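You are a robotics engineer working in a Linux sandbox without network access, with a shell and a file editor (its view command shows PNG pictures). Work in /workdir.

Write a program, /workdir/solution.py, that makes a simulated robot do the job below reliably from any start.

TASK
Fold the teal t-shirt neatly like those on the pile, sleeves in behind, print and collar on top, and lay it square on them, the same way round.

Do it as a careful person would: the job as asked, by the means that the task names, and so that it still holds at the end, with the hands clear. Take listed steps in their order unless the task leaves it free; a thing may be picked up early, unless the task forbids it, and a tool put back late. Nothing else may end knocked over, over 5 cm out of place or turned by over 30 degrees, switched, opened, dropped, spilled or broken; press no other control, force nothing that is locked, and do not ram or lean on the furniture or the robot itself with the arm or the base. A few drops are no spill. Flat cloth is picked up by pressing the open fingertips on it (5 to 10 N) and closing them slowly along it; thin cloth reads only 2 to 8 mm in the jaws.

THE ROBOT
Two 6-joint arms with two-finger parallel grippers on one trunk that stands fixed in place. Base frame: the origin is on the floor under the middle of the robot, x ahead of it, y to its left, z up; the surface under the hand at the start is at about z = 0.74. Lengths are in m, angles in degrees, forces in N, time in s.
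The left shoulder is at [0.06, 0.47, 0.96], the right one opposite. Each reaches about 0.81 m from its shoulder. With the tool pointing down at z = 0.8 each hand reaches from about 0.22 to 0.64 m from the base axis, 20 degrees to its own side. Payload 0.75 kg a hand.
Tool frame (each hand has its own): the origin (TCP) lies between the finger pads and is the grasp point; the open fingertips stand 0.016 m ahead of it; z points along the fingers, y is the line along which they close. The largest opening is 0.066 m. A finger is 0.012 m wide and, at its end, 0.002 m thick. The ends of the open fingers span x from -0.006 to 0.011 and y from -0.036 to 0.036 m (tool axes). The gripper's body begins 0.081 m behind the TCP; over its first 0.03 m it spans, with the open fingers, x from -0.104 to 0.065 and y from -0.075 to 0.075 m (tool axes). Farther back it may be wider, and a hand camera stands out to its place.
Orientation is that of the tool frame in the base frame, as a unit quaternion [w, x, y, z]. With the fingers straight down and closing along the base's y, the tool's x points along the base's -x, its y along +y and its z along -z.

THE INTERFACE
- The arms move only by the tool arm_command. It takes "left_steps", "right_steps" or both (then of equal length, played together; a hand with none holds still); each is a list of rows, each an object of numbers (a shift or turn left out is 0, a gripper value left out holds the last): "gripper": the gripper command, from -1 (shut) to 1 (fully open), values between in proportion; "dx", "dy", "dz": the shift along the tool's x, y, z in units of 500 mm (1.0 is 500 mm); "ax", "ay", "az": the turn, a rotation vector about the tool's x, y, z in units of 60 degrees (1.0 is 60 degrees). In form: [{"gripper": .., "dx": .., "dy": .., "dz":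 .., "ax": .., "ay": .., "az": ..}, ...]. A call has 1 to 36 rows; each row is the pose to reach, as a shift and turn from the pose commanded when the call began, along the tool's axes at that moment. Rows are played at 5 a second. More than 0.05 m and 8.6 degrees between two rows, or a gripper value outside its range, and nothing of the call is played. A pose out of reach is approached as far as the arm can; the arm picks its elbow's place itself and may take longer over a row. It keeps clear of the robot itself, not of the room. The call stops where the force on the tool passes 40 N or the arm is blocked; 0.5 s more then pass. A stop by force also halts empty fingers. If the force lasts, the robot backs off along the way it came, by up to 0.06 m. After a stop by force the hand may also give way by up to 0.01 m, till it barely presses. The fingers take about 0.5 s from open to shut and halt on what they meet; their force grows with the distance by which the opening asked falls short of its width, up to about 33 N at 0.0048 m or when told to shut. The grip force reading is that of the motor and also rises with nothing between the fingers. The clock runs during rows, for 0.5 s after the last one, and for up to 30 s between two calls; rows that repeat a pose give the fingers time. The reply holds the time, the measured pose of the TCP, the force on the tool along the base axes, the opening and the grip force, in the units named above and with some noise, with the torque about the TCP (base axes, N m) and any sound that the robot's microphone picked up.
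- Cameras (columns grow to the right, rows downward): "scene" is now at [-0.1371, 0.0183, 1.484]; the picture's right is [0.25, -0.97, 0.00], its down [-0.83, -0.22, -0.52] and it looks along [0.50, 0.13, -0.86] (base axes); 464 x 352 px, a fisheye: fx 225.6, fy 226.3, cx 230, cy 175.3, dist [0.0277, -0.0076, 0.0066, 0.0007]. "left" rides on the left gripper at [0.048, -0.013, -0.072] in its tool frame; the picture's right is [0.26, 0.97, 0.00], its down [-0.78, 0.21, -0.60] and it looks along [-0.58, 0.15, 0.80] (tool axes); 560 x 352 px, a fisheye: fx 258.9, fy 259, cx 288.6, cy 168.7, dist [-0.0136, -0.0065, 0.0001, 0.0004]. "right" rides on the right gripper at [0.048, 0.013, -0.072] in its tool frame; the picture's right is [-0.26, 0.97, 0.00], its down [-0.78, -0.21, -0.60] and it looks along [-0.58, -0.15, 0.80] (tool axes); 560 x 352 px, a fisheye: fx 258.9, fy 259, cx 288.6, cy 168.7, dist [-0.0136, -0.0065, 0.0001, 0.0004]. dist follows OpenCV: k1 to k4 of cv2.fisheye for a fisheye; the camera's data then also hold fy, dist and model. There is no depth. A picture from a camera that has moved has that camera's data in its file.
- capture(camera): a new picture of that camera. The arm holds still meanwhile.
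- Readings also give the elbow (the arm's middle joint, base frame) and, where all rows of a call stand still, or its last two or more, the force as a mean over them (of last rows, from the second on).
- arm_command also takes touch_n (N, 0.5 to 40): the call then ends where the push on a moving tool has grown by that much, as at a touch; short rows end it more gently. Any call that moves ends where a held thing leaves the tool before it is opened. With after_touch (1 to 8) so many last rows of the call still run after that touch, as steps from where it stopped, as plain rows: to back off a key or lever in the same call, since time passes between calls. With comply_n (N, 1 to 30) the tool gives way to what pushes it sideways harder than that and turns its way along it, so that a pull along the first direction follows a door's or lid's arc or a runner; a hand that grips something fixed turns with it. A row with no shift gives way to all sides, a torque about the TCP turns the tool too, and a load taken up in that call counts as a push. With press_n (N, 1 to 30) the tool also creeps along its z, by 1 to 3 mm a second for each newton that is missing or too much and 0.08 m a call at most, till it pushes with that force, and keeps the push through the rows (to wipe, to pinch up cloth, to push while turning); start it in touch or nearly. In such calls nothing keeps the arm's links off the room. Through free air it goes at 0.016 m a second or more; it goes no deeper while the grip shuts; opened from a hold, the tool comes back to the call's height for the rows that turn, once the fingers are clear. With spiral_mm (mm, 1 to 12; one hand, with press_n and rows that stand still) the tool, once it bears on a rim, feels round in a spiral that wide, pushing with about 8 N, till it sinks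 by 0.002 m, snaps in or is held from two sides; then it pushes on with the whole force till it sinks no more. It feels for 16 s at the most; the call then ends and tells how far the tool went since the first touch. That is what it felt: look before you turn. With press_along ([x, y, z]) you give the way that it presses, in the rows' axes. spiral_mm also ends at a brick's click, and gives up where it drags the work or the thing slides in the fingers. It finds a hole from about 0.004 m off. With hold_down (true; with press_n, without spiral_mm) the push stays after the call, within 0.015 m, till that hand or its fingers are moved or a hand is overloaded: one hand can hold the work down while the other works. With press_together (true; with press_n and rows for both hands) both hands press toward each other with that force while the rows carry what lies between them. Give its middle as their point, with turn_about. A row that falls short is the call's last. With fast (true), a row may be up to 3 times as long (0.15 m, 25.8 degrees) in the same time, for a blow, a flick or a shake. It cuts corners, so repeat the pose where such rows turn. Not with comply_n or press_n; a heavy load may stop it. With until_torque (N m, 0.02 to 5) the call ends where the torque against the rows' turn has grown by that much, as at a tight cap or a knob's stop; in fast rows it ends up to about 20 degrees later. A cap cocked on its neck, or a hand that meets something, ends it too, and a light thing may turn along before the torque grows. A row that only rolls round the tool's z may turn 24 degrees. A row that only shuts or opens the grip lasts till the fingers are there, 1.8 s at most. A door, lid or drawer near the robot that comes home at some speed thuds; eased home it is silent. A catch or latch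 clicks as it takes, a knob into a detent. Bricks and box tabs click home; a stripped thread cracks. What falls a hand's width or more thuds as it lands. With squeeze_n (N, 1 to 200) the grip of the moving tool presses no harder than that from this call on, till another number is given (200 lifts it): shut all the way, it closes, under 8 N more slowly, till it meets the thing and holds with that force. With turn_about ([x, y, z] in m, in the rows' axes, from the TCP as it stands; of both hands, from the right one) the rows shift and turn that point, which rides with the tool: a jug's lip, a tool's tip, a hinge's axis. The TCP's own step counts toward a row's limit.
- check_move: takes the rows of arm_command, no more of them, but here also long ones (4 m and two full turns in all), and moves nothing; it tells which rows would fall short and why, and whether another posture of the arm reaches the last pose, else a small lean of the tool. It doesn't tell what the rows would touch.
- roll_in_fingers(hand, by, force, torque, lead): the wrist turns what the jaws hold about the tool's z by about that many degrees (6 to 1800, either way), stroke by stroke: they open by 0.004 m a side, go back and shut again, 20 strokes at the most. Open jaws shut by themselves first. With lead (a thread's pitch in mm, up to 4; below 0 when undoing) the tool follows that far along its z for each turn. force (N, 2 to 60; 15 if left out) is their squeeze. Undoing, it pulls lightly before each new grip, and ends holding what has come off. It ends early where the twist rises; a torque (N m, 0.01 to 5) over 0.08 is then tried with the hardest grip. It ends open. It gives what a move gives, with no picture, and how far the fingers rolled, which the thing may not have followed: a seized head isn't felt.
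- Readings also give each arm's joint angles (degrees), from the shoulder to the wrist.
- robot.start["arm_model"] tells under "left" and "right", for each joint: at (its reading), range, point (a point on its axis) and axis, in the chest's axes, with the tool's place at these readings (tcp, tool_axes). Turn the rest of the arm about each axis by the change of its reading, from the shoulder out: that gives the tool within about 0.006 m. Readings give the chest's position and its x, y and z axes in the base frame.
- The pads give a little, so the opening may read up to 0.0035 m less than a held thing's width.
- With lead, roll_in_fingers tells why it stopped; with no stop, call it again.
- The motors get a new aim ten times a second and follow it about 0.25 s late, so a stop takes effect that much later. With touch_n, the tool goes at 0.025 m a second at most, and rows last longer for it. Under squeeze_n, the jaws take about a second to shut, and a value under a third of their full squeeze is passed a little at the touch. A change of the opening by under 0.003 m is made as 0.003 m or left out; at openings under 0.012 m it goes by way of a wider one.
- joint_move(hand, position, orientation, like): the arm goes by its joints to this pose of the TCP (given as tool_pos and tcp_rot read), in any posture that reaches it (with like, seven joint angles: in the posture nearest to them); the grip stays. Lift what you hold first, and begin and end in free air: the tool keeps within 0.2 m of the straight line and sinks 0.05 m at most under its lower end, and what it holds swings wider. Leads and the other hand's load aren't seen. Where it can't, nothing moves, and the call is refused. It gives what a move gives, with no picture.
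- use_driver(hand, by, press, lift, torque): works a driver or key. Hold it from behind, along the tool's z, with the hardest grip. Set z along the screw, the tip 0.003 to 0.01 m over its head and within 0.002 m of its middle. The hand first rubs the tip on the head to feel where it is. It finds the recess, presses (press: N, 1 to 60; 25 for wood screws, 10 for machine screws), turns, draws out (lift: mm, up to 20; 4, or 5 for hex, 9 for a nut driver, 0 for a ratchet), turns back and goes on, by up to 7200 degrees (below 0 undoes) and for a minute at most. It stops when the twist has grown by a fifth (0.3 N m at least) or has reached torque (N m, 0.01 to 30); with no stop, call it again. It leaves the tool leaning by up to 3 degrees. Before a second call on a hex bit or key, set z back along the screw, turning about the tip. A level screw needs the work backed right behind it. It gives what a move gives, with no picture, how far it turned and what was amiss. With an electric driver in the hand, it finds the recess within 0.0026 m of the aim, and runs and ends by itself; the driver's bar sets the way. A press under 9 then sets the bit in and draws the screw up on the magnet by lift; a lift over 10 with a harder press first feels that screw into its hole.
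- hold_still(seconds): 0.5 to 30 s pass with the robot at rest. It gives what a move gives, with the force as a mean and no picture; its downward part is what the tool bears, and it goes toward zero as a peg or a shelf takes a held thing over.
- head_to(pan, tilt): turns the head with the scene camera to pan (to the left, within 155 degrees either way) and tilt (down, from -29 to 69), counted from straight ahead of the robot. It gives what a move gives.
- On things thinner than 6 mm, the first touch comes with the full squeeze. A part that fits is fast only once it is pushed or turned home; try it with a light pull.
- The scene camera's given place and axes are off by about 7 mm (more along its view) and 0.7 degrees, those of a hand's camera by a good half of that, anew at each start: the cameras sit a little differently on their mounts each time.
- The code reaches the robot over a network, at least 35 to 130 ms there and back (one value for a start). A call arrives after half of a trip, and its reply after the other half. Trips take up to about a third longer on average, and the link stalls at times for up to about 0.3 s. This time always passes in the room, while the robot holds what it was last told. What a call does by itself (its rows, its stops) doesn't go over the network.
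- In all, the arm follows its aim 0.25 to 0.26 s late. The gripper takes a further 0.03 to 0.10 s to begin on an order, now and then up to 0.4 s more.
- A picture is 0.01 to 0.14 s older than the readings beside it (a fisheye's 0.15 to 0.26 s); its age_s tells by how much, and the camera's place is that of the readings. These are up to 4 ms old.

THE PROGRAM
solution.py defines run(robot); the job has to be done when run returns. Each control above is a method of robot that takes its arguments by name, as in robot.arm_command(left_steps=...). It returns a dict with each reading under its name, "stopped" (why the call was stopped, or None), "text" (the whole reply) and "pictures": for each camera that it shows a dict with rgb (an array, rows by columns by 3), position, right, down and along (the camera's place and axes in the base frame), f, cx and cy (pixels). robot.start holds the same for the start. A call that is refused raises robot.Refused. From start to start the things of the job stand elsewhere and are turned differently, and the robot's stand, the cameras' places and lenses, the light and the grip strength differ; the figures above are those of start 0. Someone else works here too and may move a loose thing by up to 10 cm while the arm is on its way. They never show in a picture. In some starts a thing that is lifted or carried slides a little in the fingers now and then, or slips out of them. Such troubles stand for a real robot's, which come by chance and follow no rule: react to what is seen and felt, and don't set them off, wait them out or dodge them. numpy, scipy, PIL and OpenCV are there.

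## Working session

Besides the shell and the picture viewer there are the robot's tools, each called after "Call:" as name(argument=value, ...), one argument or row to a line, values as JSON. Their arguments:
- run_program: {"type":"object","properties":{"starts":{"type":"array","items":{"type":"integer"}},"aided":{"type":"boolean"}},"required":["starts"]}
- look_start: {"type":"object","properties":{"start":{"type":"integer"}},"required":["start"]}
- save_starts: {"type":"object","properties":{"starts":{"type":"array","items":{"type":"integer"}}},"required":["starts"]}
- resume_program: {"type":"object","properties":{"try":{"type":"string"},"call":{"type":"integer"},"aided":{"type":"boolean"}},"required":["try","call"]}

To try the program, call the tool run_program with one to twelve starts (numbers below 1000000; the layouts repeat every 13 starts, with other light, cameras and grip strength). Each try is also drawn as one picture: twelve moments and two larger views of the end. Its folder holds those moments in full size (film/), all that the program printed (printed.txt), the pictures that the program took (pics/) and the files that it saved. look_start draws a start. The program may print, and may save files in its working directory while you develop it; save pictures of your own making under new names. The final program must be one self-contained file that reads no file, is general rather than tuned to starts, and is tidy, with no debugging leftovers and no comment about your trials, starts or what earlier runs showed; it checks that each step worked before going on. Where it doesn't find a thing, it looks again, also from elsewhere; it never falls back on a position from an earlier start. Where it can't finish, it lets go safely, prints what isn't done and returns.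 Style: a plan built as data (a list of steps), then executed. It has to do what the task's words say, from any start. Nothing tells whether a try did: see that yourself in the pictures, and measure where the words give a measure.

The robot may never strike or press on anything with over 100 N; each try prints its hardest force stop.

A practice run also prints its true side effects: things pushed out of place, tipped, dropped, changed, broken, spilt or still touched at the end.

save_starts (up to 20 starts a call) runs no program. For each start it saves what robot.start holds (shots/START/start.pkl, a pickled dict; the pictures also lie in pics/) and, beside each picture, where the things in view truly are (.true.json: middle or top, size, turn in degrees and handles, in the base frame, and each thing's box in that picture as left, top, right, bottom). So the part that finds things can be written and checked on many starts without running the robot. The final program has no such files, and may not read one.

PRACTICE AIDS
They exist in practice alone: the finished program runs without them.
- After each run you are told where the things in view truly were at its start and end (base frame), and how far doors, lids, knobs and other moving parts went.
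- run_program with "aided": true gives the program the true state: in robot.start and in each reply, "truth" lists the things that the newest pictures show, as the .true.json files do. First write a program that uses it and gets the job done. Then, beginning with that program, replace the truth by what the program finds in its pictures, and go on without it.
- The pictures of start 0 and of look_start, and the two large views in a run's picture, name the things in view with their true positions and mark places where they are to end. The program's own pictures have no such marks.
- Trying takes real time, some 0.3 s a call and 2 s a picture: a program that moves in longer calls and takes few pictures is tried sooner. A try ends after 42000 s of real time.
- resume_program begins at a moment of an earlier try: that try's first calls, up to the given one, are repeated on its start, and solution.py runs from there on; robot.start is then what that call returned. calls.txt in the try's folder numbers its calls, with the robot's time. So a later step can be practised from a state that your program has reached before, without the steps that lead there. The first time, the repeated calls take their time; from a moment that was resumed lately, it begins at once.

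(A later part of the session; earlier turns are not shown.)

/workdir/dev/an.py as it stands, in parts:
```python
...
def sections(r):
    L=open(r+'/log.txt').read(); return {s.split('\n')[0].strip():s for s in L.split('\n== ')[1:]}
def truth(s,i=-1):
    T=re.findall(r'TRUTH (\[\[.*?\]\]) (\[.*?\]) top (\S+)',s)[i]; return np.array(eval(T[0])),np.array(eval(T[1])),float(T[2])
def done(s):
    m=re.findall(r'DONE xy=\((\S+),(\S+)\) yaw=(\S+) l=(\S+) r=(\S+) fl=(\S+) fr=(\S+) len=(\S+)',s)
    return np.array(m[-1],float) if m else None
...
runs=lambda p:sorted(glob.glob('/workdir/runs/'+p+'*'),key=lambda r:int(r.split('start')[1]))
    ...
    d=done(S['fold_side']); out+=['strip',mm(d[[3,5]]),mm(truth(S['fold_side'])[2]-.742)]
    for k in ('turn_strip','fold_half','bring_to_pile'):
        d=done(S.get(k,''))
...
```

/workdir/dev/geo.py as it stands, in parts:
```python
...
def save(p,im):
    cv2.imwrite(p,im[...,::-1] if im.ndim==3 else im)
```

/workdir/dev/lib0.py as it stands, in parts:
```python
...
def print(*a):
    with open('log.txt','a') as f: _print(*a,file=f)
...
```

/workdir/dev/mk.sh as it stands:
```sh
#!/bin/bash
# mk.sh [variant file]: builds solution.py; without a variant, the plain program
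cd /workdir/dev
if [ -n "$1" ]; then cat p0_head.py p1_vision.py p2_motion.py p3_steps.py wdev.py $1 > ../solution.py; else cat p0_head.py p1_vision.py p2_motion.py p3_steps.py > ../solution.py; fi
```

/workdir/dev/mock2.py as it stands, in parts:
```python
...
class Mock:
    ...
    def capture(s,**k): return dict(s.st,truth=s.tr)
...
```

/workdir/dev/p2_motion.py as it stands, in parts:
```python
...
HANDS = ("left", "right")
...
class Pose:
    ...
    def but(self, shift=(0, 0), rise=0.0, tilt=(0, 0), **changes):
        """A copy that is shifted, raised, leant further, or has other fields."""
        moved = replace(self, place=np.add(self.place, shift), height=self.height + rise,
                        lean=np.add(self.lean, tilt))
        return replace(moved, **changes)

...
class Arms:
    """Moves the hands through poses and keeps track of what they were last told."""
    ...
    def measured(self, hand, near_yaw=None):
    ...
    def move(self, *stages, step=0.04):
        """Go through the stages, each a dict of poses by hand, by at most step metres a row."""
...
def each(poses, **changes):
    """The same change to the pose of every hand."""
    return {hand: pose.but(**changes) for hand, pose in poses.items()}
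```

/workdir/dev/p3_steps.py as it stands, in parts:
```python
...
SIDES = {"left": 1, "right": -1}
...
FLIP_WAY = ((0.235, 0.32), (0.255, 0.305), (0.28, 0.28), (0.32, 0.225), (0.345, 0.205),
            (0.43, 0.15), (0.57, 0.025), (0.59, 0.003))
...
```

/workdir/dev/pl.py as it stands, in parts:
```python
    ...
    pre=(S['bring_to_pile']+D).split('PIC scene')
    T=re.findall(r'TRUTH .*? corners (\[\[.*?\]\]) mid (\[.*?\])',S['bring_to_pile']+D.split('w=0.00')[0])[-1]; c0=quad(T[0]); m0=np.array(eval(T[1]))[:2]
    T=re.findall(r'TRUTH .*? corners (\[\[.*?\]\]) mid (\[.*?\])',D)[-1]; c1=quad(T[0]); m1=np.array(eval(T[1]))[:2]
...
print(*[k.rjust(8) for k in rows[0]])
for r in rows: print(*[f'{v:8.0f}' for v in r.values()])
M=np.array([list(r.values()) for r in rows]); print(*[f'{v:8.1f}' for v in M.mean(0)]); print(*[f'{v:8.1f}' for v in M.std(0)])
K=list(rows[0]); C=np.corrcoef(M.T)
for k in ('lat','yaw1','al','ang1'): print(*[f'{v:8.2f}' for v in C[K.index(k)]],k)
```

View /workdir/dev/t.png

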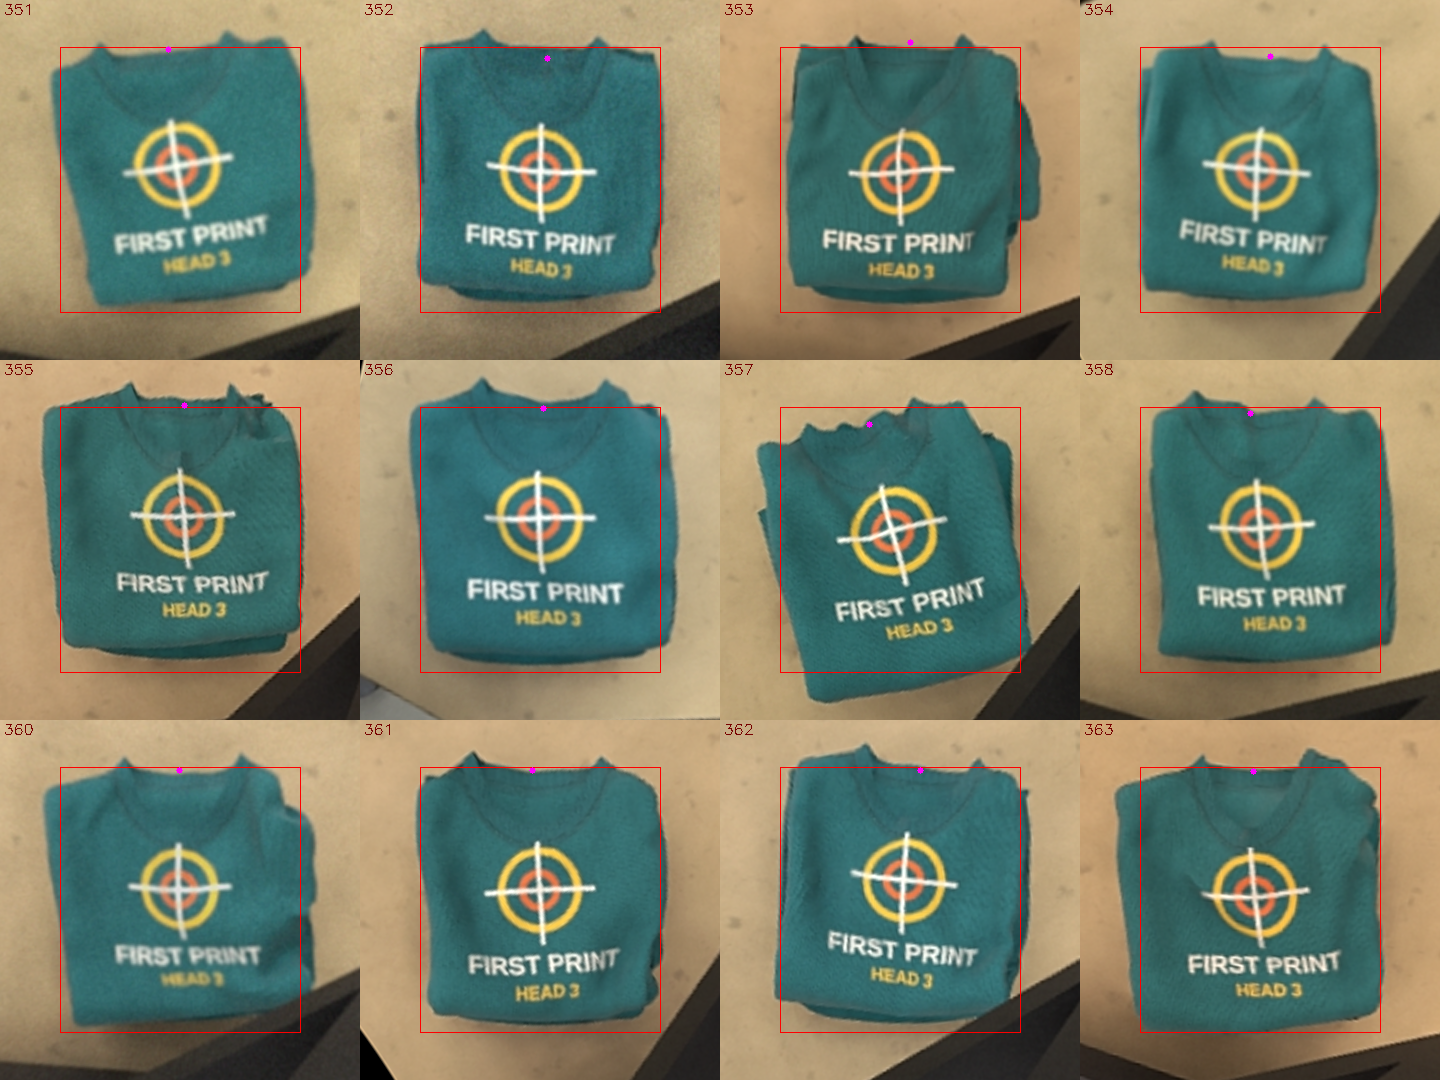

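```bash
cd /workdir/dev; cat su.py; cat du.py; ls ../runs/027_start353/pics | grep png | tr '\n' ' '; cut -c1-90 ../runs/027_start353/calls.txt | tail -45
```

```text
import sys,glob,os,json,numpy as np,cv2
from geo import *
# su.py RUN res idx:xc:yc:h ...: n-th scene pictures of unaided runs (0 = first look), one column a run
res=float(sys.argv[2]); cols=[]
for r in sorted(glob.glob(f'../runs/{sys.argv[1]}*'),key=lambda r:int(r.split('start')[1])):
    s=r.split('start')[1]
    if os.environ.get('S') and s not in os.environ['S'].split(','): continue
    fs=sorted(glob.glob(r+'/pics/*_scene.png'))[1:]; col=[]; w=float(os.environ.get('W',0.15))
    for spec in sys.argv[3:]:
        i,x,y,h=map(float,spec.split(':')); i=int(i); im=top(load(fs[min(i,len(fs)-1)]),0.755,(x-h,x+h),(y-w,y+w),res)[:,:int(2*w/res)-1]
        col.append(np.clip(im*(235/np.percentile(im,97)),0,255).astype(np.uint8))
    cv2.putText(col[0],s,(3,14),0,0.5,(120,0,0)); cols.append(np.vstack(col))
save('t.png',np.hstack(cols))
import sys,glob,os,json,numpy as np,cv2
src=open('fu.py').read().split('cols=int')[0]; exec(src)
res=0.0021; rows=[]
def rect(c,ctr,a,z,us,vs):
    u=np.array([np.cos(a),np.sin(a),0]); v=np.array([-u[1],u[0],0]); gu=np.arange(*us,-res); gv=np.arange(*vs,-res)
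    uv=project(c,np.array([*ctr,z])+gu[:,None,None]*u+gv[None,:,None]*v).astype(np.float32); return cv2.remap(c['rgb'],uv[...,0],uv[...,1],cv2.INTER_CUBIC)
for s in sys.argv[2].split(','):
    r=glob.glob(f'../runs/{sys.argv[1]}_start{s}')[0]; x,y,a=PILES[int(s)%13]; a=np.radians(a+90); fs=sorted(glob.glob(r+'/pics/*_scene.png')); o=[]
    for f,z,us,vs in ((fs[-4],0.76,(0.36,-0.14),(0.39,-0.14)),(fs[-2],0.82,(0.2,-0.14),(0.39,-0.14))):
        im=rect(load(f),(x,y),a,z,us,vs); im=np.clip(im*(225/np.percentile(im,97)),0,255).astype(np.uint8)
        px=lambda u,v:(int((vs[0]-v)/res),int((us[0]-u)/res)); cv2.rectangle(im,px(0.0995,0.09),px(-0.0995,-0.09),(255,0,0),1); o.append(im)
    cv2.putText(o[0],s,(3,14),0,0.5,(120,0,0)); rows.append(np.vstack(o))
n=6; rows+=[rows[0]*0]*(-len(rows)%n)
save('t.png',np.vstack([np.hstack(rows[i:i+n]) for i in range(0,len(rows),n)]))
000_left.png 000_right.png 000_scene.png 003_scene.png 005_scene.png 013_scene.png 015_scene.png 017_scene.png 026_scene.png 028_scene.png 039_scene.png 041_scene.png 048_scene.png 050_scene.png 061_scene.png 063_scene.png 068_scene.png 070_scene.png 077_scene.png 081_scene.png 083_right.png 28 52.4 s arm_command
29 58.0 s arm_command
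30 59.0 s arm_command
31 60.3 s arm_command
32 65.5 s arm_command
33 65.5 s capture
34 68.3 s arm_command
35 68.4 s capture
36 70.1 s arm_command
37 71.6 s arm_command
38 72.9 s arm_command
39 77.4 s arm_command
40 79.7 s arm_command
41 79.7 s capture
42 82.7 s arm_command
43 82.7 s capture
44 83.8 s arm_command
45 84.6 s arm_command
46 85.3 s arm_command
47 87.2 s arm_command
48 92.4 s arm_command
49 93.6 s arm_command
50 94.9 s arm_command
51 98.6 s arm_command
52 98.7 s capture
53 103.2 s arm_command
54 103.2 s capture
55 104.3 s arm_command
56 105.8 s arm_command
57 109.1 s arm_command
58 109.1 s capture
59 112.6 s arm_command
60 112.7 s capture
61 113.7 s arm_command
62 114.5 s arm_command
63 115.2 s arm_command
64 117.2 s arm_command
65 121.3 s arm_command
66 121.4 s capture
67 122.6 s arm_command
68 124.6 s arm_command
69 125.8 s arm_command
70 125.8 s capture
71 130.8 s arm_command
72 130.9 s capture
```

```bash
cd /workdir/dev; S=353,357,360,356,361 W=0.215 python3 su.py 027 0.00125 5:0.48:0.02:0.17 7:0.52:0.02:0.12 9:0.44:0.0:0.22 11:0.55:0.0:0.13
```

```text
(no output)
```

View /workdir/dev/t.png

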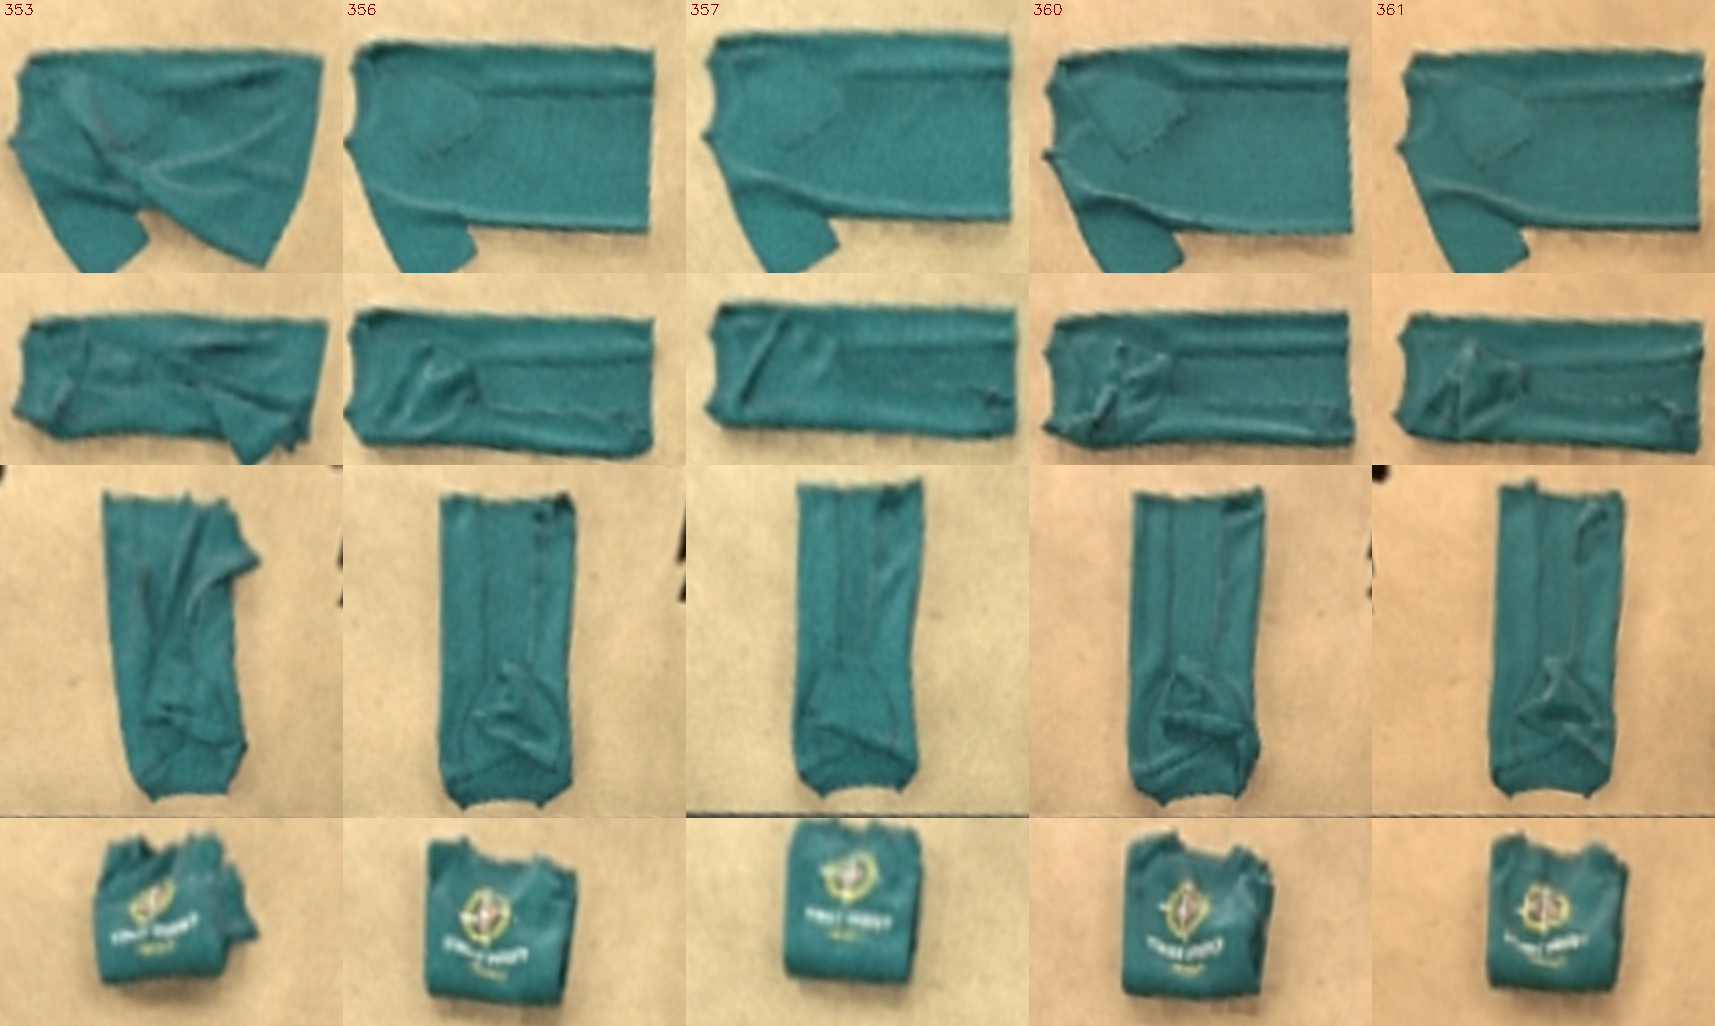

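```bash
cd /workdir/dev; sed -n 8,30p ../runs/027_start353/calls.txt | cut -c1-120; S=353,357,360,356,361 W=0.25 python3 su.py 027 0.0015 2:0.46:0.02:0.25 4:0.46:0.02:0.25; python3 - <<'E'
from PIL import Image
import glob
a=Image.open('t.png'); fs=sorted(glob.glob('../runs/027_start353/film/*'))[2:5]; print(fs); ims=[Image.open(f) for f in fs]; print(ims[0].size)
ims=[i.resize((555,int(555*i.height/i.width))) for i in ims]
c=Image.new('RGB',(a.width,a.height+ims[0].height)); c.paste(a,(0,0))
for k,i in enumerate(ims): c.paste(i,(555*k,a.height))
c.save('t.png')
E
```

```text
8 11.6 s arm_command
9 16.2 s arm_command
10 21.4 s arm_command
11 21.4 s capture
12 22.7 s arm_command
13 22.8 s capture
14 25.0 s arm_command
15 25.1 s capture
16 26.9 s arm_command
17 28.3 s arm_command
18 33.9 s arm_command
19 41.3 s arm_command
20 42.8 s arm_command
21 44.8 s arm_command
22 44.8 s capture
23 48.1 s arm_command
24 48.2 s capture
25 49.2 s arm_command
26 50.2 s arm_command
27 51.0 s arm_command
28 52.4 s arm_command
29 58.0 s arm_command
30 59.0 s arm_command
['../runs/027_start353/film/02_21s.png', '../runs/027_start353/film/03_34s.png', '../runs/027_start353/film/04_48s.png']
(640, 400)
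```

View /workdir/dev/t.png

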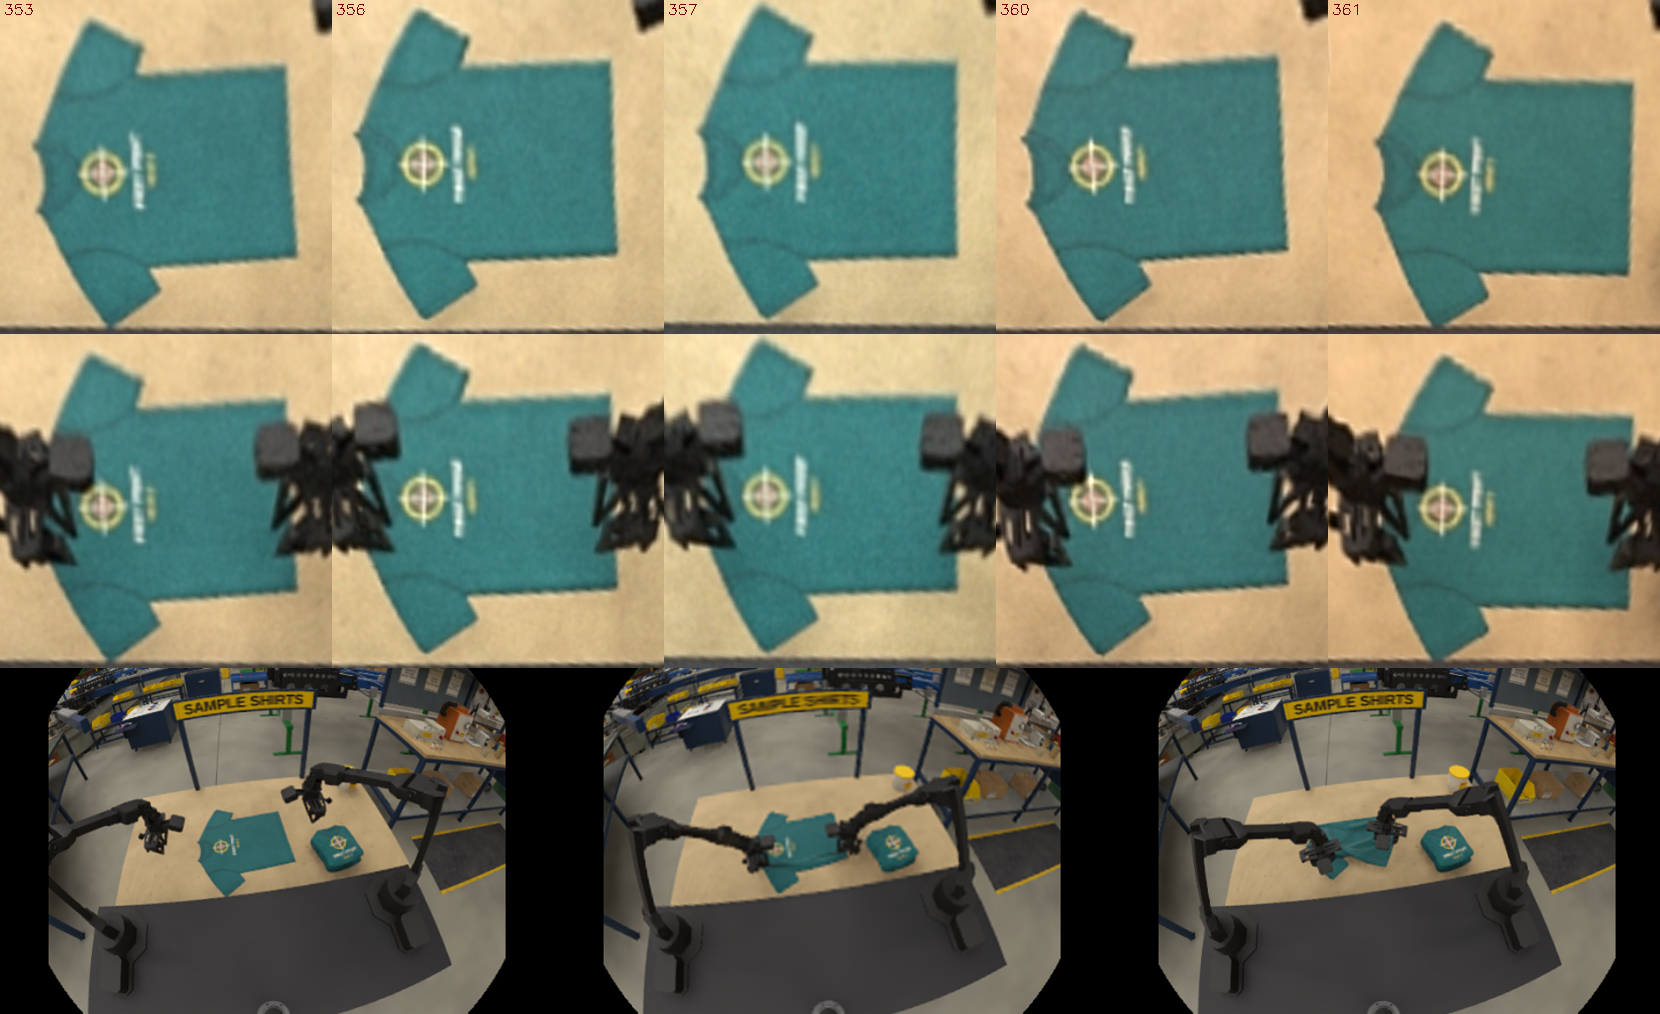

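```bash
cd /workdir/dev; for s in 351 352 353 354 355 356 357 358 360 361 362 363; do echo -n "$s: "; python3 - <<E
L=[l.split() for l in open('../runs/027_start$s/calls.txt') if l[0].isdigit()]
t=[float(l[1]) for l in L]; caps=[i for i,l in enumerate(L) if l[3]=='capture']
a,b=caps[4],caps[5]
print([round(t[i]-t[i-1],1) for i in range(a,b+1)])
E
done; grep -A14 "== flip_over" ../runs/026_start340/log.txt | grep " t=" | cut -c1-220
```

```text
351: [0.1, 1.7, 1.4, 1.3, 1.6, 7.5, 1.7, 2.1, 0.2]
352: [0.0, 1.9, 0.9, 5.6, 7.4, 1.6, 2.7, 0.0]
353: [0.1, 1.8, 1.4, 5.6, 7.4, 1.5, 2.0, 0.0]
354: [0.0, 1.7, 1.0, 1.3, 1.3, 2.0, 7.4, 1.8, 2.0, 0.1]
355: [0.2, 2.0, 0.9, 5.6, 7.5, 1.4, 2.0, 0.2]
356: [0.1, 1.6, 1.3, 1.3, 5.5, 7.4, 1.3, 2.5, 0.1]
357: [0.1, 2.1, 1.6, 0.7, 1.0, 7.4, 1.8, 1.9, 0.1]
358: [0.1, 1.6, 1.3, 1.3, 5.6, 7.5, 1.7, 2.0, 0.1]
360: [0.1, 1.7, 1.0, 5.6, 7.5, 2.0, 2.2, 0.2]
361: [0.1, 1.7, 1.2, 5.6, 7.4, 1.8, 2.0, 0.1]
362: [0.0, 1.8, 1.8, 1.3, 5.6, 7.4, 1.6, 2.0, 0.0]
363: [0.1, 1.9, 1.5, 1.4, 5.6, 7.8, 2.0, 2.1, 0.1]
 t=24.9 l aim=[0.36  0.147] h=0.018 err=[ 6 -3  9] Fz=4.4 w=0.037 r aim=[ 0.377 -0.152] h=0.018 err=[2 4 8] Fz=3.6 w=0.037
 t=26.8 l aim=[0.354 0.15 ] h=-0.004 err=[ 7 -3  9] Fz=6.4 w=0.0365 r aim=[ 0.375 -0.156] h=-0.004 err=[3 7 8] Fz=7.1 w=0.0358
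 t=28.2 l aim=[0.354 0.15 ] h=-0.008 err=[ 7 -5 13] Fz=12.2 w=0.0362 r aim=[ 0.375 -0.156] h=-0.007 err=[ 3  7 10] Fz=10.2 w=0.0362
 t=33.8 l aim=[0.354 0.15 ] h=-0.008 err=[ 6 -7 12] Fz=10.1 w=0.003 r aim=[ 0.375 -0.156] h=-0.007 err=[ 4  7 10] Fz=10.2 w=0.0059
 t=41.3 l aim=[0.59  0.149] h=0.008 err=[-3 -5  2] Fz=3.6 w=0.003 r aim=[ 0.59  -0.155] h=0.007 err=[-7  7  2] Fz=4.2 w=0.0034
 t=43.1 l aim=[0.59  0.149] h=0.068 err=[ -7  -3 -20] Fz=-6.3 w=0.0498 r aim=[ 0.59  -0.155] h=0.067 err=[ -9   5 -20] Fz=-6.0 w=0.0502
 t=45.2 l aim=[0.36 0.31] h=0.150 err=[ 2 -3  3] Fz=-1.1 w=0.0398 r aim=[ 0.4  -0.25] h=0.170 err=[ 4  2 -3] Fz=-1.3 w=0.0402
```

```bash
cd /workdir/dev; python3 - <<'E'
from an import *
for p in ('014','015','016','017','018','019','020','025','026'):
    o=[]
    for r in runs(p):
        S=sections(r); F=S.get('flip_over','')
        W=re.findall(r' t=(\S+) .*?w=(\S+)(?: r .*?w=(\S+))?\n',F)
        W=[(float(a),float(b or 0)) for t,a,b in W]; W=[w for w in W if max(w)<0.015]
        fit=re.findall(r'fit xy.*? r=(\S+) fl=\S+ fr=(\S+).*?\[(.*?)\]',F)
        o.append(r.split('start')[1]+':'+' '.join(f'{a*1e3:.1f}/{b*1e3:.1f}' for a,b in W)+(' e%.0f'%(float(fit[-1][2].split()[1])*1e4) if fit else ''))
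    print(p,' | '.join(o))
E
```

```text
014 65:2.8/1.8 2.8/1.8 e47 | 66:4.4/4.4 4.0/4.0 e0 | 67:2.8/3.1 2.8/3.1 e1 | 68:5.9/4.5 3.1/4.5 e0 | 69:2.7/3.0 2.7/3.0 e1 | 70:3.1/3.1 3.1/3.1 e3 | 71:2.6/3.8 2.6/3.8 e0 | 72:3.6/7.4 3.4/2.9 e0 | 73:3.2/3.1 3.1/3.1 e3 | 75:2.9/3.4 2.7/3.4 e2 | 76:2.7/2.9 2.7/2.9 e0 | 77:3.5/3.2 3.2/3.2 e1
015 78:6.3/2.0 2.0/0.0 5.6/0.0 3.0/3.0 e0 | 79:3.1/3.6 3.1/3.6 e2 | 80:3.0/3.0 2.7/3.0 e2 | 81:3.4/3.2 3.2/3.0 e0 | 82:3.0/3.5 3.0/3.6 e1 | 83:2.9/3.4 2.9/3.4 e0 | 84:3.2/3.5 3.2/3.5 e30 | 85:3.5/8.5 3.5/3.7 e0 | 86:3.2/3.4 3.0/3.4 e1 | 88:5.8/6.2 3.2/3.4 e1 | 89:2.6/4.3 2.6/4.3 e0 | 90:2.8/4.8 2.8/4.5 e0
016 91:4.6/3.5 4.2/3.5 e0 | 92:3.5/3.2 3.5/3.2 e0 | 93:2.9/3.1 2.9/3.1 e0 | 94:3.0/3.7 3.0/3.5 e0 | 95:2.7/3.4 2.7/3.1 e2 | 96:5.7/3.6 2.7/3.6 e0 | 97:3.3/4.4 3.3/4.1 e1 | 98:7.4/5.6 3.4/3.4 e0 | 99:3.4/4.3 3.4/4.5 e3 | 101: | 102:3.7/3.3 3.3/3.3 e0 | 103:3.1/3.4 3.1/3.4 e0
017 104:3.4/3.1 3.4/3.1 e0 | 105:2.9/6.1 2.9/3.2 e0 | 106:3.2/3.4 3.2/3.4 e0 | 107:3.1/6.8 3.1/3.1 e0 | 108:2.7/4.1 2.4/4.1 e0 | 109:3.2/3.2 3.2/3.2 e20 | 110:3.2/3.2 3.2/3.2 e0 | 111:4.1/3.6 3.9/3.6 e2 | 112:3.2/4.1 3.2/3.6 e1 | 114:6.1/6.7 3.2/3.2 e0 | 115:3.1/3.4 3.1/3.4 e4 | 116:2.9/3.4 2.9/3.4 e0
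018 117:6.0/3.7 3.6/3.7 e1 | 118:3.4/4.6 3.2/4.3 e2 | 119:3.0/4.4 3.0/3.0 e0 | 120:3.4/5.9 3.4/2.8 e0 | 121:3.5/4.6 3.5/4.8 e39 | 122:3.2/3.0 3.2/3.2 e1 | 123:7.9/6.9 3.3/3.3 e1 | 124:2.9/6.5 2.9/3.2 e0 | 125:3.6/3.6 3.6/3.6 e0 | 127:3.4/3.0 3.4/3.0 e0 | 128:2.9/4.8 2.9/4.9 e0 | 129:3.6/5.5 3.6/3.6 e0
019 130:3.7/5.3 3.5/4.8 e0 | 131:3.6/5.0 3.5/5.0 e0 | 132:3.2/3.0 3.2/2.8 e0 | 133:5.9/2.8 2.7/2.8 e8 | 134:4.1/3.0 3.9/3.0 e0 | 135:3.4/3.4 3.4/3.4 e0 | 136:5.1/3.2 2.9/3.5 e0 | 137:2.8/6.4 2.8/3.2 e15 | 138:4.0/3.4 4.0/3.7 e0 | 140:3.2/4.8 3.2/4.8 e2 | 141:2.9/2.9 2.6/2.9 e0 | 142:2.9/5.4 2.9/2.9 e0
020 143:2.9/2.9 2.9/2.9 e0 | 144:2.9/2.9 2.9/2.9 e22 | 145:3.0/3.3 3.0/3.0 e1 | 146:3.4/7.3 3.4/3.1 e0 | 147:3.2/6.1 3.2/2.9 e0 | 148:3.2/3.5 3.2/3.5 e3 | 149:3.0/4.3 3.0/4.0 e1 | 150:4.6/3.5 2.9/3.5 e0 | 151:3.1/3.1 3.1/3.1 e0 | 153:3.3/2.4 3.3/2.1 e235 | 154:4.2/3.5 4.1/3.5 e0 | 155:2.7/3.2 2.7/3.0 e14
025 325:3.2/3.2 3.2/3.2 e0 | 326:3.4/3.4 3.4/3.4 e0 | 327:2.9/2.9 2.9/2.9 e6 | 328:5.6/4.9 2.9/5.0 e0 | 329:2.8/5.3 2.8/2.8 e0 | 330:4.0/6.1 3.8/2.9 e0 | 331:4.2/3.4 4.2/3.4 e0 | 332:2.9/6.9 2.9/3.1 e1 | 334:6.4/4.8 3.2/4.5 e2 | 335:7.3/5.7 3.4/3.4 e0 | 336:3.0/2.9 2.9/2.9 e5 | 337:2.9/3.0 2.9/3.0 e0
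026 338:3.4/3.4 3.4/3.7 e0 | 339:3.9/3.7 3.7/3.7 e11 | 340:3.0/5.9 3.0/3.4 e0 | 341:3.6/4.0 3.6/4.0 e0 | 342:3.4/3.1 3.4/3.1 e2 | 343:3.5/5.8 3.5/2.9 e0 | 344:3.7/4.2 3.7/4.2 e0 | 345:3.0/3.7 3.0/3.7 e0 | 346:5.5/3.9 3.2/3.9 e43 | 348:4.3/4.7 4.0/2.8 e4 | 349:2.6/3.1 2.6/3.1 e0 | 350:2.6/5.4 2.6/3.1 e2
```

```bash
cd /workdir/dev; cat > ../solution.py <<'E'
def run(robot):
    s=robot.start
    print({k:s[k] for k in s if 'width' in k or 'force' in k})
    for i in range(3):
        r=robot.hold_still(seconds=0.5)
        print(r['left_width'],r['right_width'])
    robot.capture(camera='right'); robot.capture(camera='left')
E
cat > hf.py <<'E'
import re,sys,numpy as np
from an import *
hd=lambda a:np.array([np.cos(np.radians(a)),np.sin(np.radians(a))])
rows=[]
for r in [r for p in sys.argv[1:] for r in runs(p)]:
    S=sections(r)
    if 'DONE' not in S.get('fold_half',''): continue
    F=S['fold_half']; d=done(S['turn_strip']); c0,n0,_=truth(S['turn_strip']); c1,n1,z=truth(F)
    q0=np.array(eval(re.findall(r'corners (\[\[.*?\]\])',S['turn_strip'])[-1])); q1=np.array(eval(re.findall(r'corners (\[\[.*?\]\])',F)[-1]))
    A=re.findall(r'l aim=\[(.*?)\] h=\S+ err=\[(.*?)\] Fz=\S+ w=(0\.00\d+) r aim=\[(.*?)\] h=\S+ err=\[(.*?)\] Fz=\S+ w=(0\.00\d+)',F)
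    if len(A)<2: continue
    X=lambda a:[float(a[i].split()[0])+float(a[i+1].split()[0])/1e3 for i in (0,3)]
    b,e=np.mean(X(A[-2])),np.mean(X(A[-1])); hem0=np.sort(q0[:,0])[-2:].mean(); fold=np.sort(q1[:,0])[:2].mean()
    rows.append(dict(n=int(r.split('start')[1])/1e3,estx=d[0],estlen=d[7],neck0=n0[0],hem0=hem0,err_neck=d[0]-d[7]/2-n0[0],err_hem=d[0]+d[7]/2-hem0,bite_u=b-n0[0],rel=e-hem0,wl=float(A[-2][2])*10,wr=float(A[-2][5])*10,neck_e=n1[0]-e,hemslid=c1[0][0]-c0[0][0],over=n1[0]-hem0-(c1[0][0]-c0[0][0]),upper=n1[0]-fold,z=z-0.742))
print(*[k.rjust(8) for k in rows[0]])
M=np.array([list(r.values()) for r in rows])*1e3
for m in M: print(*[f'{v:8.0f}' for v in m])
print(*[f'{v:8.1f}' for v in M.mean(0)]); print(*[f'{v:8.1f}' for v in M.std(0)])
K=list(rows[0]); C=np.corrcoef(M.T)
for k in ('over','upper','z'): print(*[f'{v:8.2f}' for v in C[K.index(k)]],k)
E
python3 hf.py 025 026
```

```text
       n     estx   estlen    neck0     hem0 err_neck  err_hem   bite_u      rel       wl       wr   neck_e  hemslid     over    upper        z
     325      445      375      253      628        5        5       43       -6       44       32       35        9       20      188       32
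     326      440      377      253      628       -2        1       38      -12       31       34       40       11       17      184       35
     327      441      378      253      627       -1        3       37      -14       34       36       27        5        8      178       38
     328      439      378      254      627       -4        1       36      -14       34       36       38        7       17      174       37
     330      433      380      248      622       -5        0       36      -13       34       34       29       12        4      175       36
     331      433      380      251      624       -8       -2       32      -15       34       38       38        2       20      186       34
     334      446      376      255      627        3        7       42       -6       46       46       28        4       18      183       36
     335      441      366      253      621        5        3       44      -12       39       29       32       10       10      174       37
     336      441      373      251      624        4        3       44      -13       32       46       39        6       20      184       42
     337      439      375      251      624        1        3       41      -13       36       35       35        2       20      182       35
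     338      437      375      248      625        2       -0       38      -14       40       37       28        9        5      180       35
     339      434      373      248      621       -1       -0       39      -14       34       43       36       16        6      180       35
     340      439      379      252      622       -3        6       38      -10       48       54       29        2       17      177       40
     341      433      376      248      618       -3        3       36      -11       32       32       30       16        3      169       54
     342      434      371      250      622       -2       -3       36      -19       34       25       25        0        6      173       47
     343      432      376      248      624       -4       -3       36      -18       35       32       33        4       11      180       49
     344      439      373      253      629       -1       -3       37      -15       31       42       43        4       23      181       35
     346      446      371      256      628        5        4       43      -11       35       39       44        2       32      188       32
     348      435      365      250      620        3       -3       42      -17       34       40       27        5        5      173       35
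     349      444      373      257      626        1        5       40      -13       47       31       35       10       12      175       37
     350      439      377      255      628       -5        0       35      -15       44       54       32        1       17      177       47
   337.6    438.6    374.6    251.8    624.5     -0.5      1.4     38.9    -13.0     37.0     37.9     33.4      6.5     13.9    179.1     38.5
     7.5      4.3      3.9      2.7      2.9      3.5      2.9      3.2      3.3      5.4      7.4      5.4      4.6      7.5      5.1      5.8
   -0.03     0.61     0.11     0.63     0.67     0.20     0.30     0.24     0.34     0.11     0.35     0.75    -0.51     1.00     0.72    -0.39 over
   -0.30     0.46     0.18     0.25     0.62     0.28     0.18     0.28     0.34     0.04     0.21     0.58    -0.25     0.72     1.00    -0.53 upper
    0.35    -0.45     0.10    -0.32    -0.43    -0.37    -0.17    -0.39    -0.29    -0.08    -0.04    -0.38    -0.00    -0.39    -0.53     1.00 z
```

Call:
resume_program(
  try="027_start353",
  call=18,
)

```text
start 353: the program ran to its end; ended at 37 s after 5 calls; force stops 0; side effects: sample tee is still touched; picture: runs/028_start353/film.png
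truly, at the start (base frame, m): teal t-shirt middle [0.423, 0.016, 0.742], its own corners (two of the hem, then the upper outer ends) [[0.241, 0.195, 0.742], [0.198, -0.103, 0.742], [0.49, -0.226, 0.743], [0.556, 0.23, 0.743]], the middle of its top edge [0.601, -0.01, 0.742], 100% lying open; folded teal t-shirt middle [0.357, -0.362, 0.791], turned -79.0 degrees; folded teal t-shirt middle [0.357, -0.353, 0.77], turned -77.0 degrees; folded teal t-shirt middle [0.353, -0.361, 0.75], turned -80.0 degrees
truly, at the end (base frame, m): teal t-shirt middle [0.454, 0.031, 0.743], its own corners (two of the hem, then the upper outer ends) [[0.348, -0.179, 0.744], [0.615, -0.16, 0.747], [0.667, 0.152, 0.742], [0.24, 0.123, 0.746]], the middle of its top edge [0.433, 0.208, 0.742], 97% lying open; folded teal t-shirt middle [0.357, -0.353, 0.77], turned -77.0 degrees; folded teal t-shirt middle [0.353, -0.361, 0.75], turned -80.0 degrees; folded teal t-shirt middle [0.357, -0.362, 0.791], turned -79.0 degrees
{'left_contact_force': [-1.6, 1.5, 11.2], 'left_mean force': [-1.61, 1.74, 10.46], 'left_width': 0.0034, 'left_grasp_force': 21.8, 'right_contact_force': [-3.6, -2.5, 10.9], 'right_mean force': [-3.46, -3.13, 9.98], 'right_width': 0.0034, 'right_grasp_force': 4.6}
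0.0034 0.0034
0.0034 0.0034
0.0034 0.0035
```

```bash
cd /workdir/dev; cat p0_head.py p1_vision.py p2_motion.py p3_steps.py > ../solution.py; cat >> ../solution.py <<'E'

def run(robot):
    def show(r,tag): print(tag,round(r['time_s'],1),*[(r[h+'_width'],r[h+'_grasp_force'],r[h+'_contact_force']) for h in HANDS])
    show(robot.start,'start')
    arms=Arms(robot)
    arms.aim={h:arms.measured(h,y) for h,y in zip(HANDS,(-90,90))}
    held={h:p.but(opening=0) for h,p in arms.aim.items()}
    arms.aim=each(held,rise=-0.011)
    robot.capture(camera='right')
    span = np.linalg.norm(held["left"].place - held["right"].place) + 0.004
    middle = (held["left"].place + held["right"].place) / 2
    def at(x, rise):
        return {hand: pose.but(place=np.array([x, middle[1] + SIDES[hand] * span / 2]), rise=rise) for hand, pose in held.items()}
    stages = [each(held, rise=0.03), at(middle[0] - 0.02, 0.17), *(at(x, rise) for x, rise in FLIP_WAY)]
    for i,g in enumerate((stages[:1],stages[1:2],stages[2:3],stages[3:7],stages[7:])):
        arms.move(*g,step=0.03); show(arms.reply,i); robot.capture(camera='right'); robot.capture(camera='scene')
E
```

```text
(no output)
```

Call:
resume_program(
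  try="027_start353",
  call=18,
)

```text
start 353: the program ran to its end; ended at 44 s after 16 calls; force stops 0; side effects: sample tee is still touched; picture: runs/029_start353/film.png
truly, at the start (base frame, m): teal t-shirt middle [0.423, 0.016, 0.742], its own corners (two of the hem, then the upper outer ends) [[0.241, 0.195, 0.742], [0.198, -0.103, 0.742], [0.49, -0.226, 0.743], [0.556, 0.23, 0.743]], the middle of its top edge [0.601, -0.01, 0.742], 100% lying open; folded teal t-shirt middle [0.357, -0.362, 0.791], turned -79.0 degrees; folded teal t-shirt middle [0.357, -0.353, 0.77], turned -77.0 degrees; folded teal t-shirt middle [0.353, -0.361, 0.75], turned -80.0 degrees
truly, at the end (base frame, m): teal t-shirt middle [0.47, 0.038, 0.747], its own corners (two of the hem, then the upper outer ends) [[0.541, -0.169, 0.744], [0.356, -0.127, 0.742], [0.295, 0.135, 0.741], [0.462, 0.116, 0.772]], the middle of its top edge [0.513, 0.21, 0.742], 77% lying open; folded teal t-shirt middle [0.357, -0.353, 0.77], turned -77.0 degrees; folded teal t-shirt middle [0.357, -0.362, 0.791], turned -79.0 degrees; folded teal t-shirt middle [0.353, -0.361, 0.75], turned -80.0 degrees
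start 33.9 (0.0034, 21.8, [-1.6, 1.5, 11.2]) (0.0034, 4.6, [-3.6, -2.5, 10.9])
0 34.9 (0.0032, 21.3, [6.0, -4.3, -6.4]) (0.0027, 3.3, [7.5, 5.4, -6.9])
1 36.6 (0.0032, 22.2, [1.6, -0.8, -6.1]) (0.0027, 2.9, [0.0, -0.4, -6.0])
2 38.7 (0.0032, 22.1, [1.6, 0.1, -5.6]) (0.0027, 3.5, [2.1, -0.1, -6.2])
3 41.0 (0.0032, 22.1, [-6.5, 3.9, -1.8]) (0.0027, 2.6, [-8.1, -4.9, -2.0])
4 44.1 (0.0032, 22.0, [-15.0, 5.2, 5.9]) (0.0029, 3.3, [-20.1, -8.6, 3.1])
```

```bash
cd /workdir/dev; ./mk.sh; python3 - <<'E'
from PIL import Image
import glob
R=sorted(glob.glob('../runs/029_start353/pics/*_right.png'))[-6:]; S=sorted(glob.glob('../runs/029_start353/pics/*_scene.png'))[-5:]; R8=sorted(glob.glob('../runs/028_start353/pics/*_left.png'))[-1:]
c=Image.new('RGB',(1680,704+700))
for k,f in enumerate(R): c.paste(Image.open(f),(560*(k%3),352*(k//3)))
c.paste(Image.open(R8[0]),(0,704))
for k,f in enumerate(S): c.paste(Image.open(f).crop((90,90,330,240)).resize((560,350),Image.BICUBIC),(560*((k+1)%3),704+350*((k+1)//3)))
c.save('t.png')
E
```

```text
(no output)
```

View /workdir/dev/t.png

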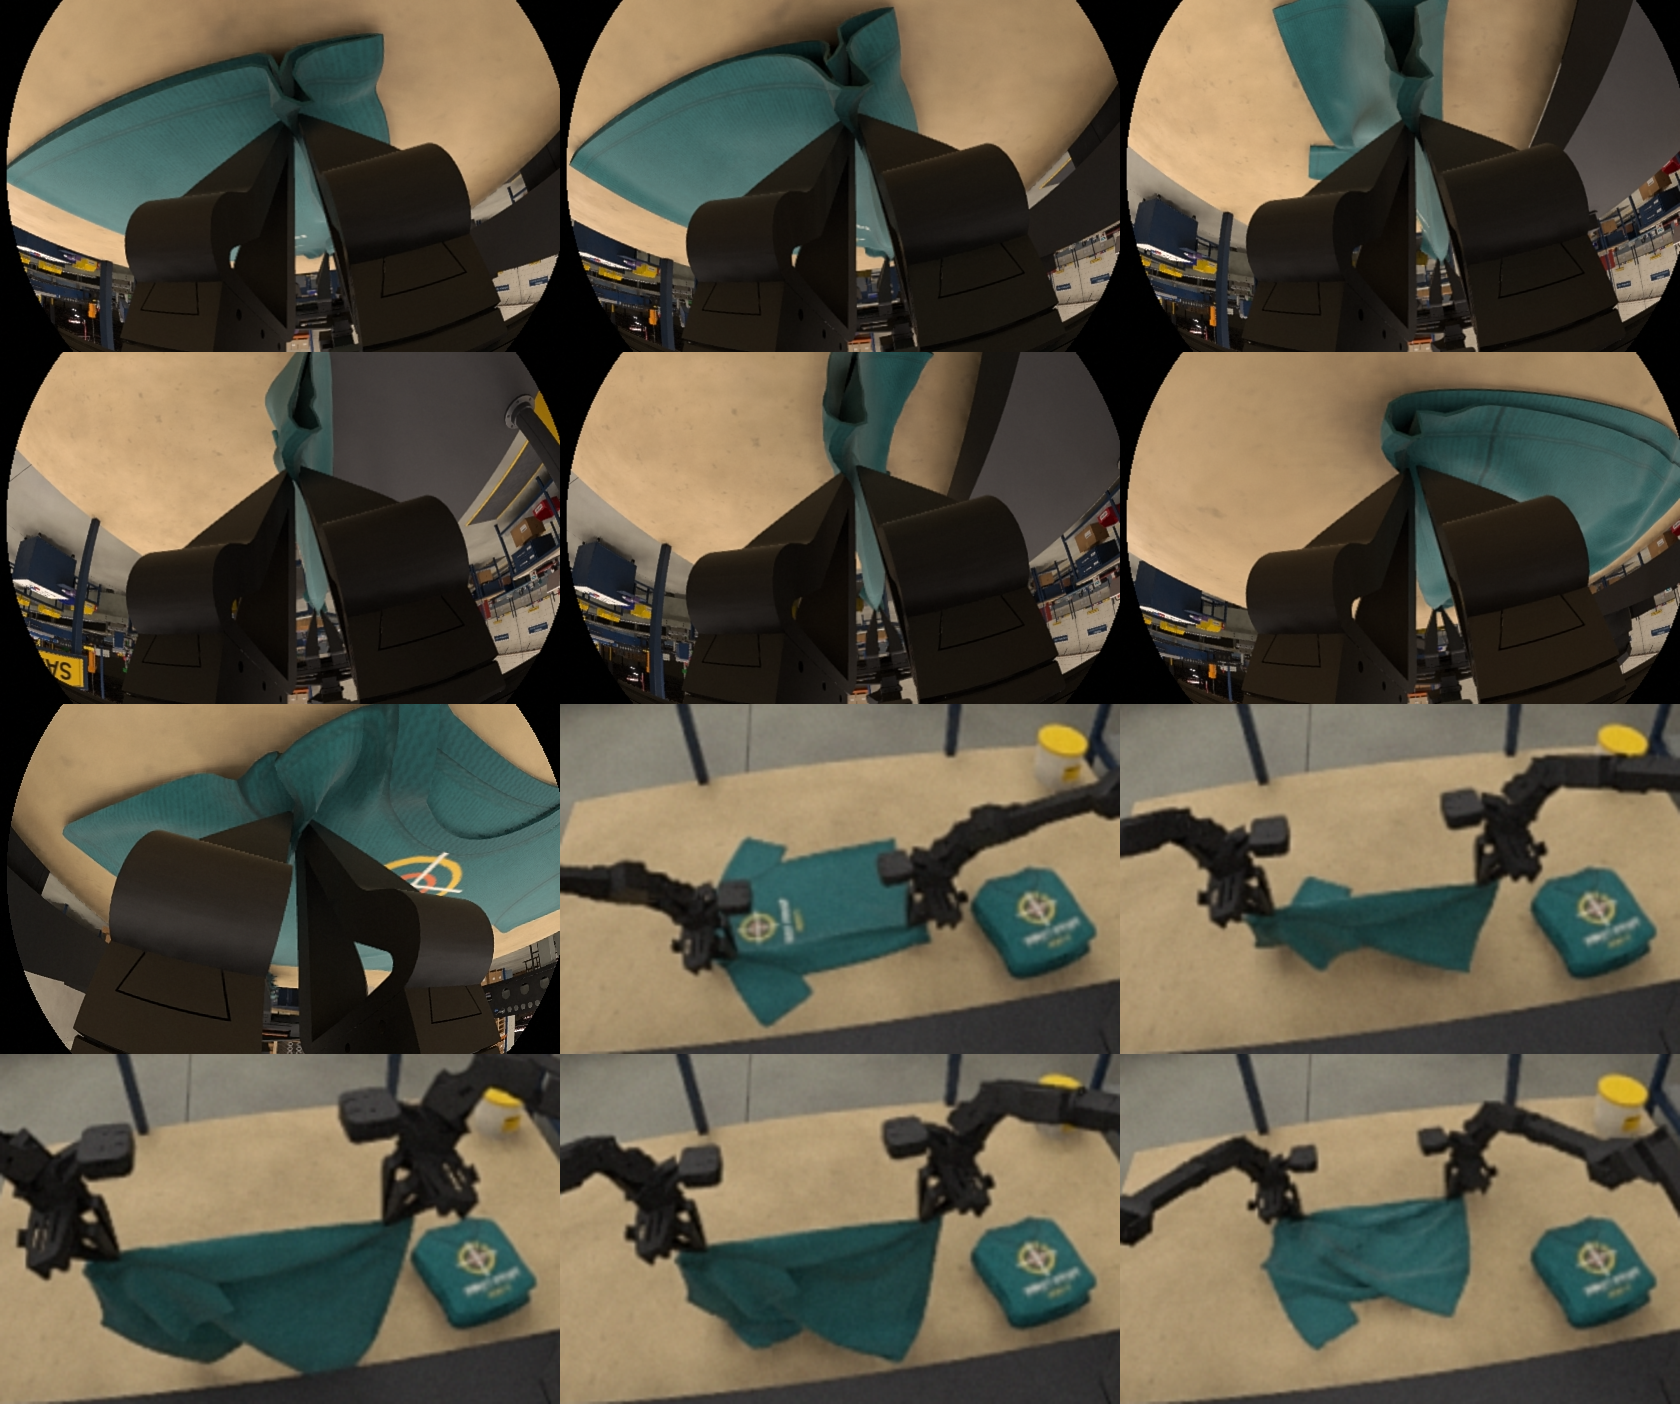

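```bash
cd /workdir/dev; cat p0_head.py p1_vision.py p2_motion.py p3_steps.py > ../solution.py; cat >> ../solution.py <<'E'

def run(robot):
    def show(r,tag): print(tag,round(r['time_s'],1),*[(r[h+'_width'],r[h+'_grasp_force'],r[h+'_contact_force'][2]) for h in HANDS])
    show(robot.start,'start'); print(robot.start['text'][:900])
    arms=Arms(robot)
    arms.aim={h:arms.measured(h,y) for h,y in zip(HANDS,(-90,90))}
    held={h:p.but(opening=0) for h,p in arms.aim.items()}
    arms.aim=each(held,rise=-0.011)
    R={'right':held['right']}
    def go(tag,*st,**k): arms.move(*st,**k); show(arms.reply,tag)
    go('open',each(R,opening=0.036,rise=0.004),each(R,opening=0.036,rise=0.04))
    go('empty shut',each(R,rise=0.04))
    go('still',each(R,rise=0.04))
    go('open',each(R,opening=0.036,rise=0.04),each(R,opening=0.036,rise=0.018))
    go('press',each(R,opening=0.036,rise=-0.013),step=0.015)
    go('shut',each(R,rise=-0.013)); robot.capture(camera='right')
    go('lift',each(held,rise=0.03)); robot.capture(camera='right')
    go('lift',each(held,rise=0.14)); robot.capture(camera='right')
E
```

```text
(no output)
```

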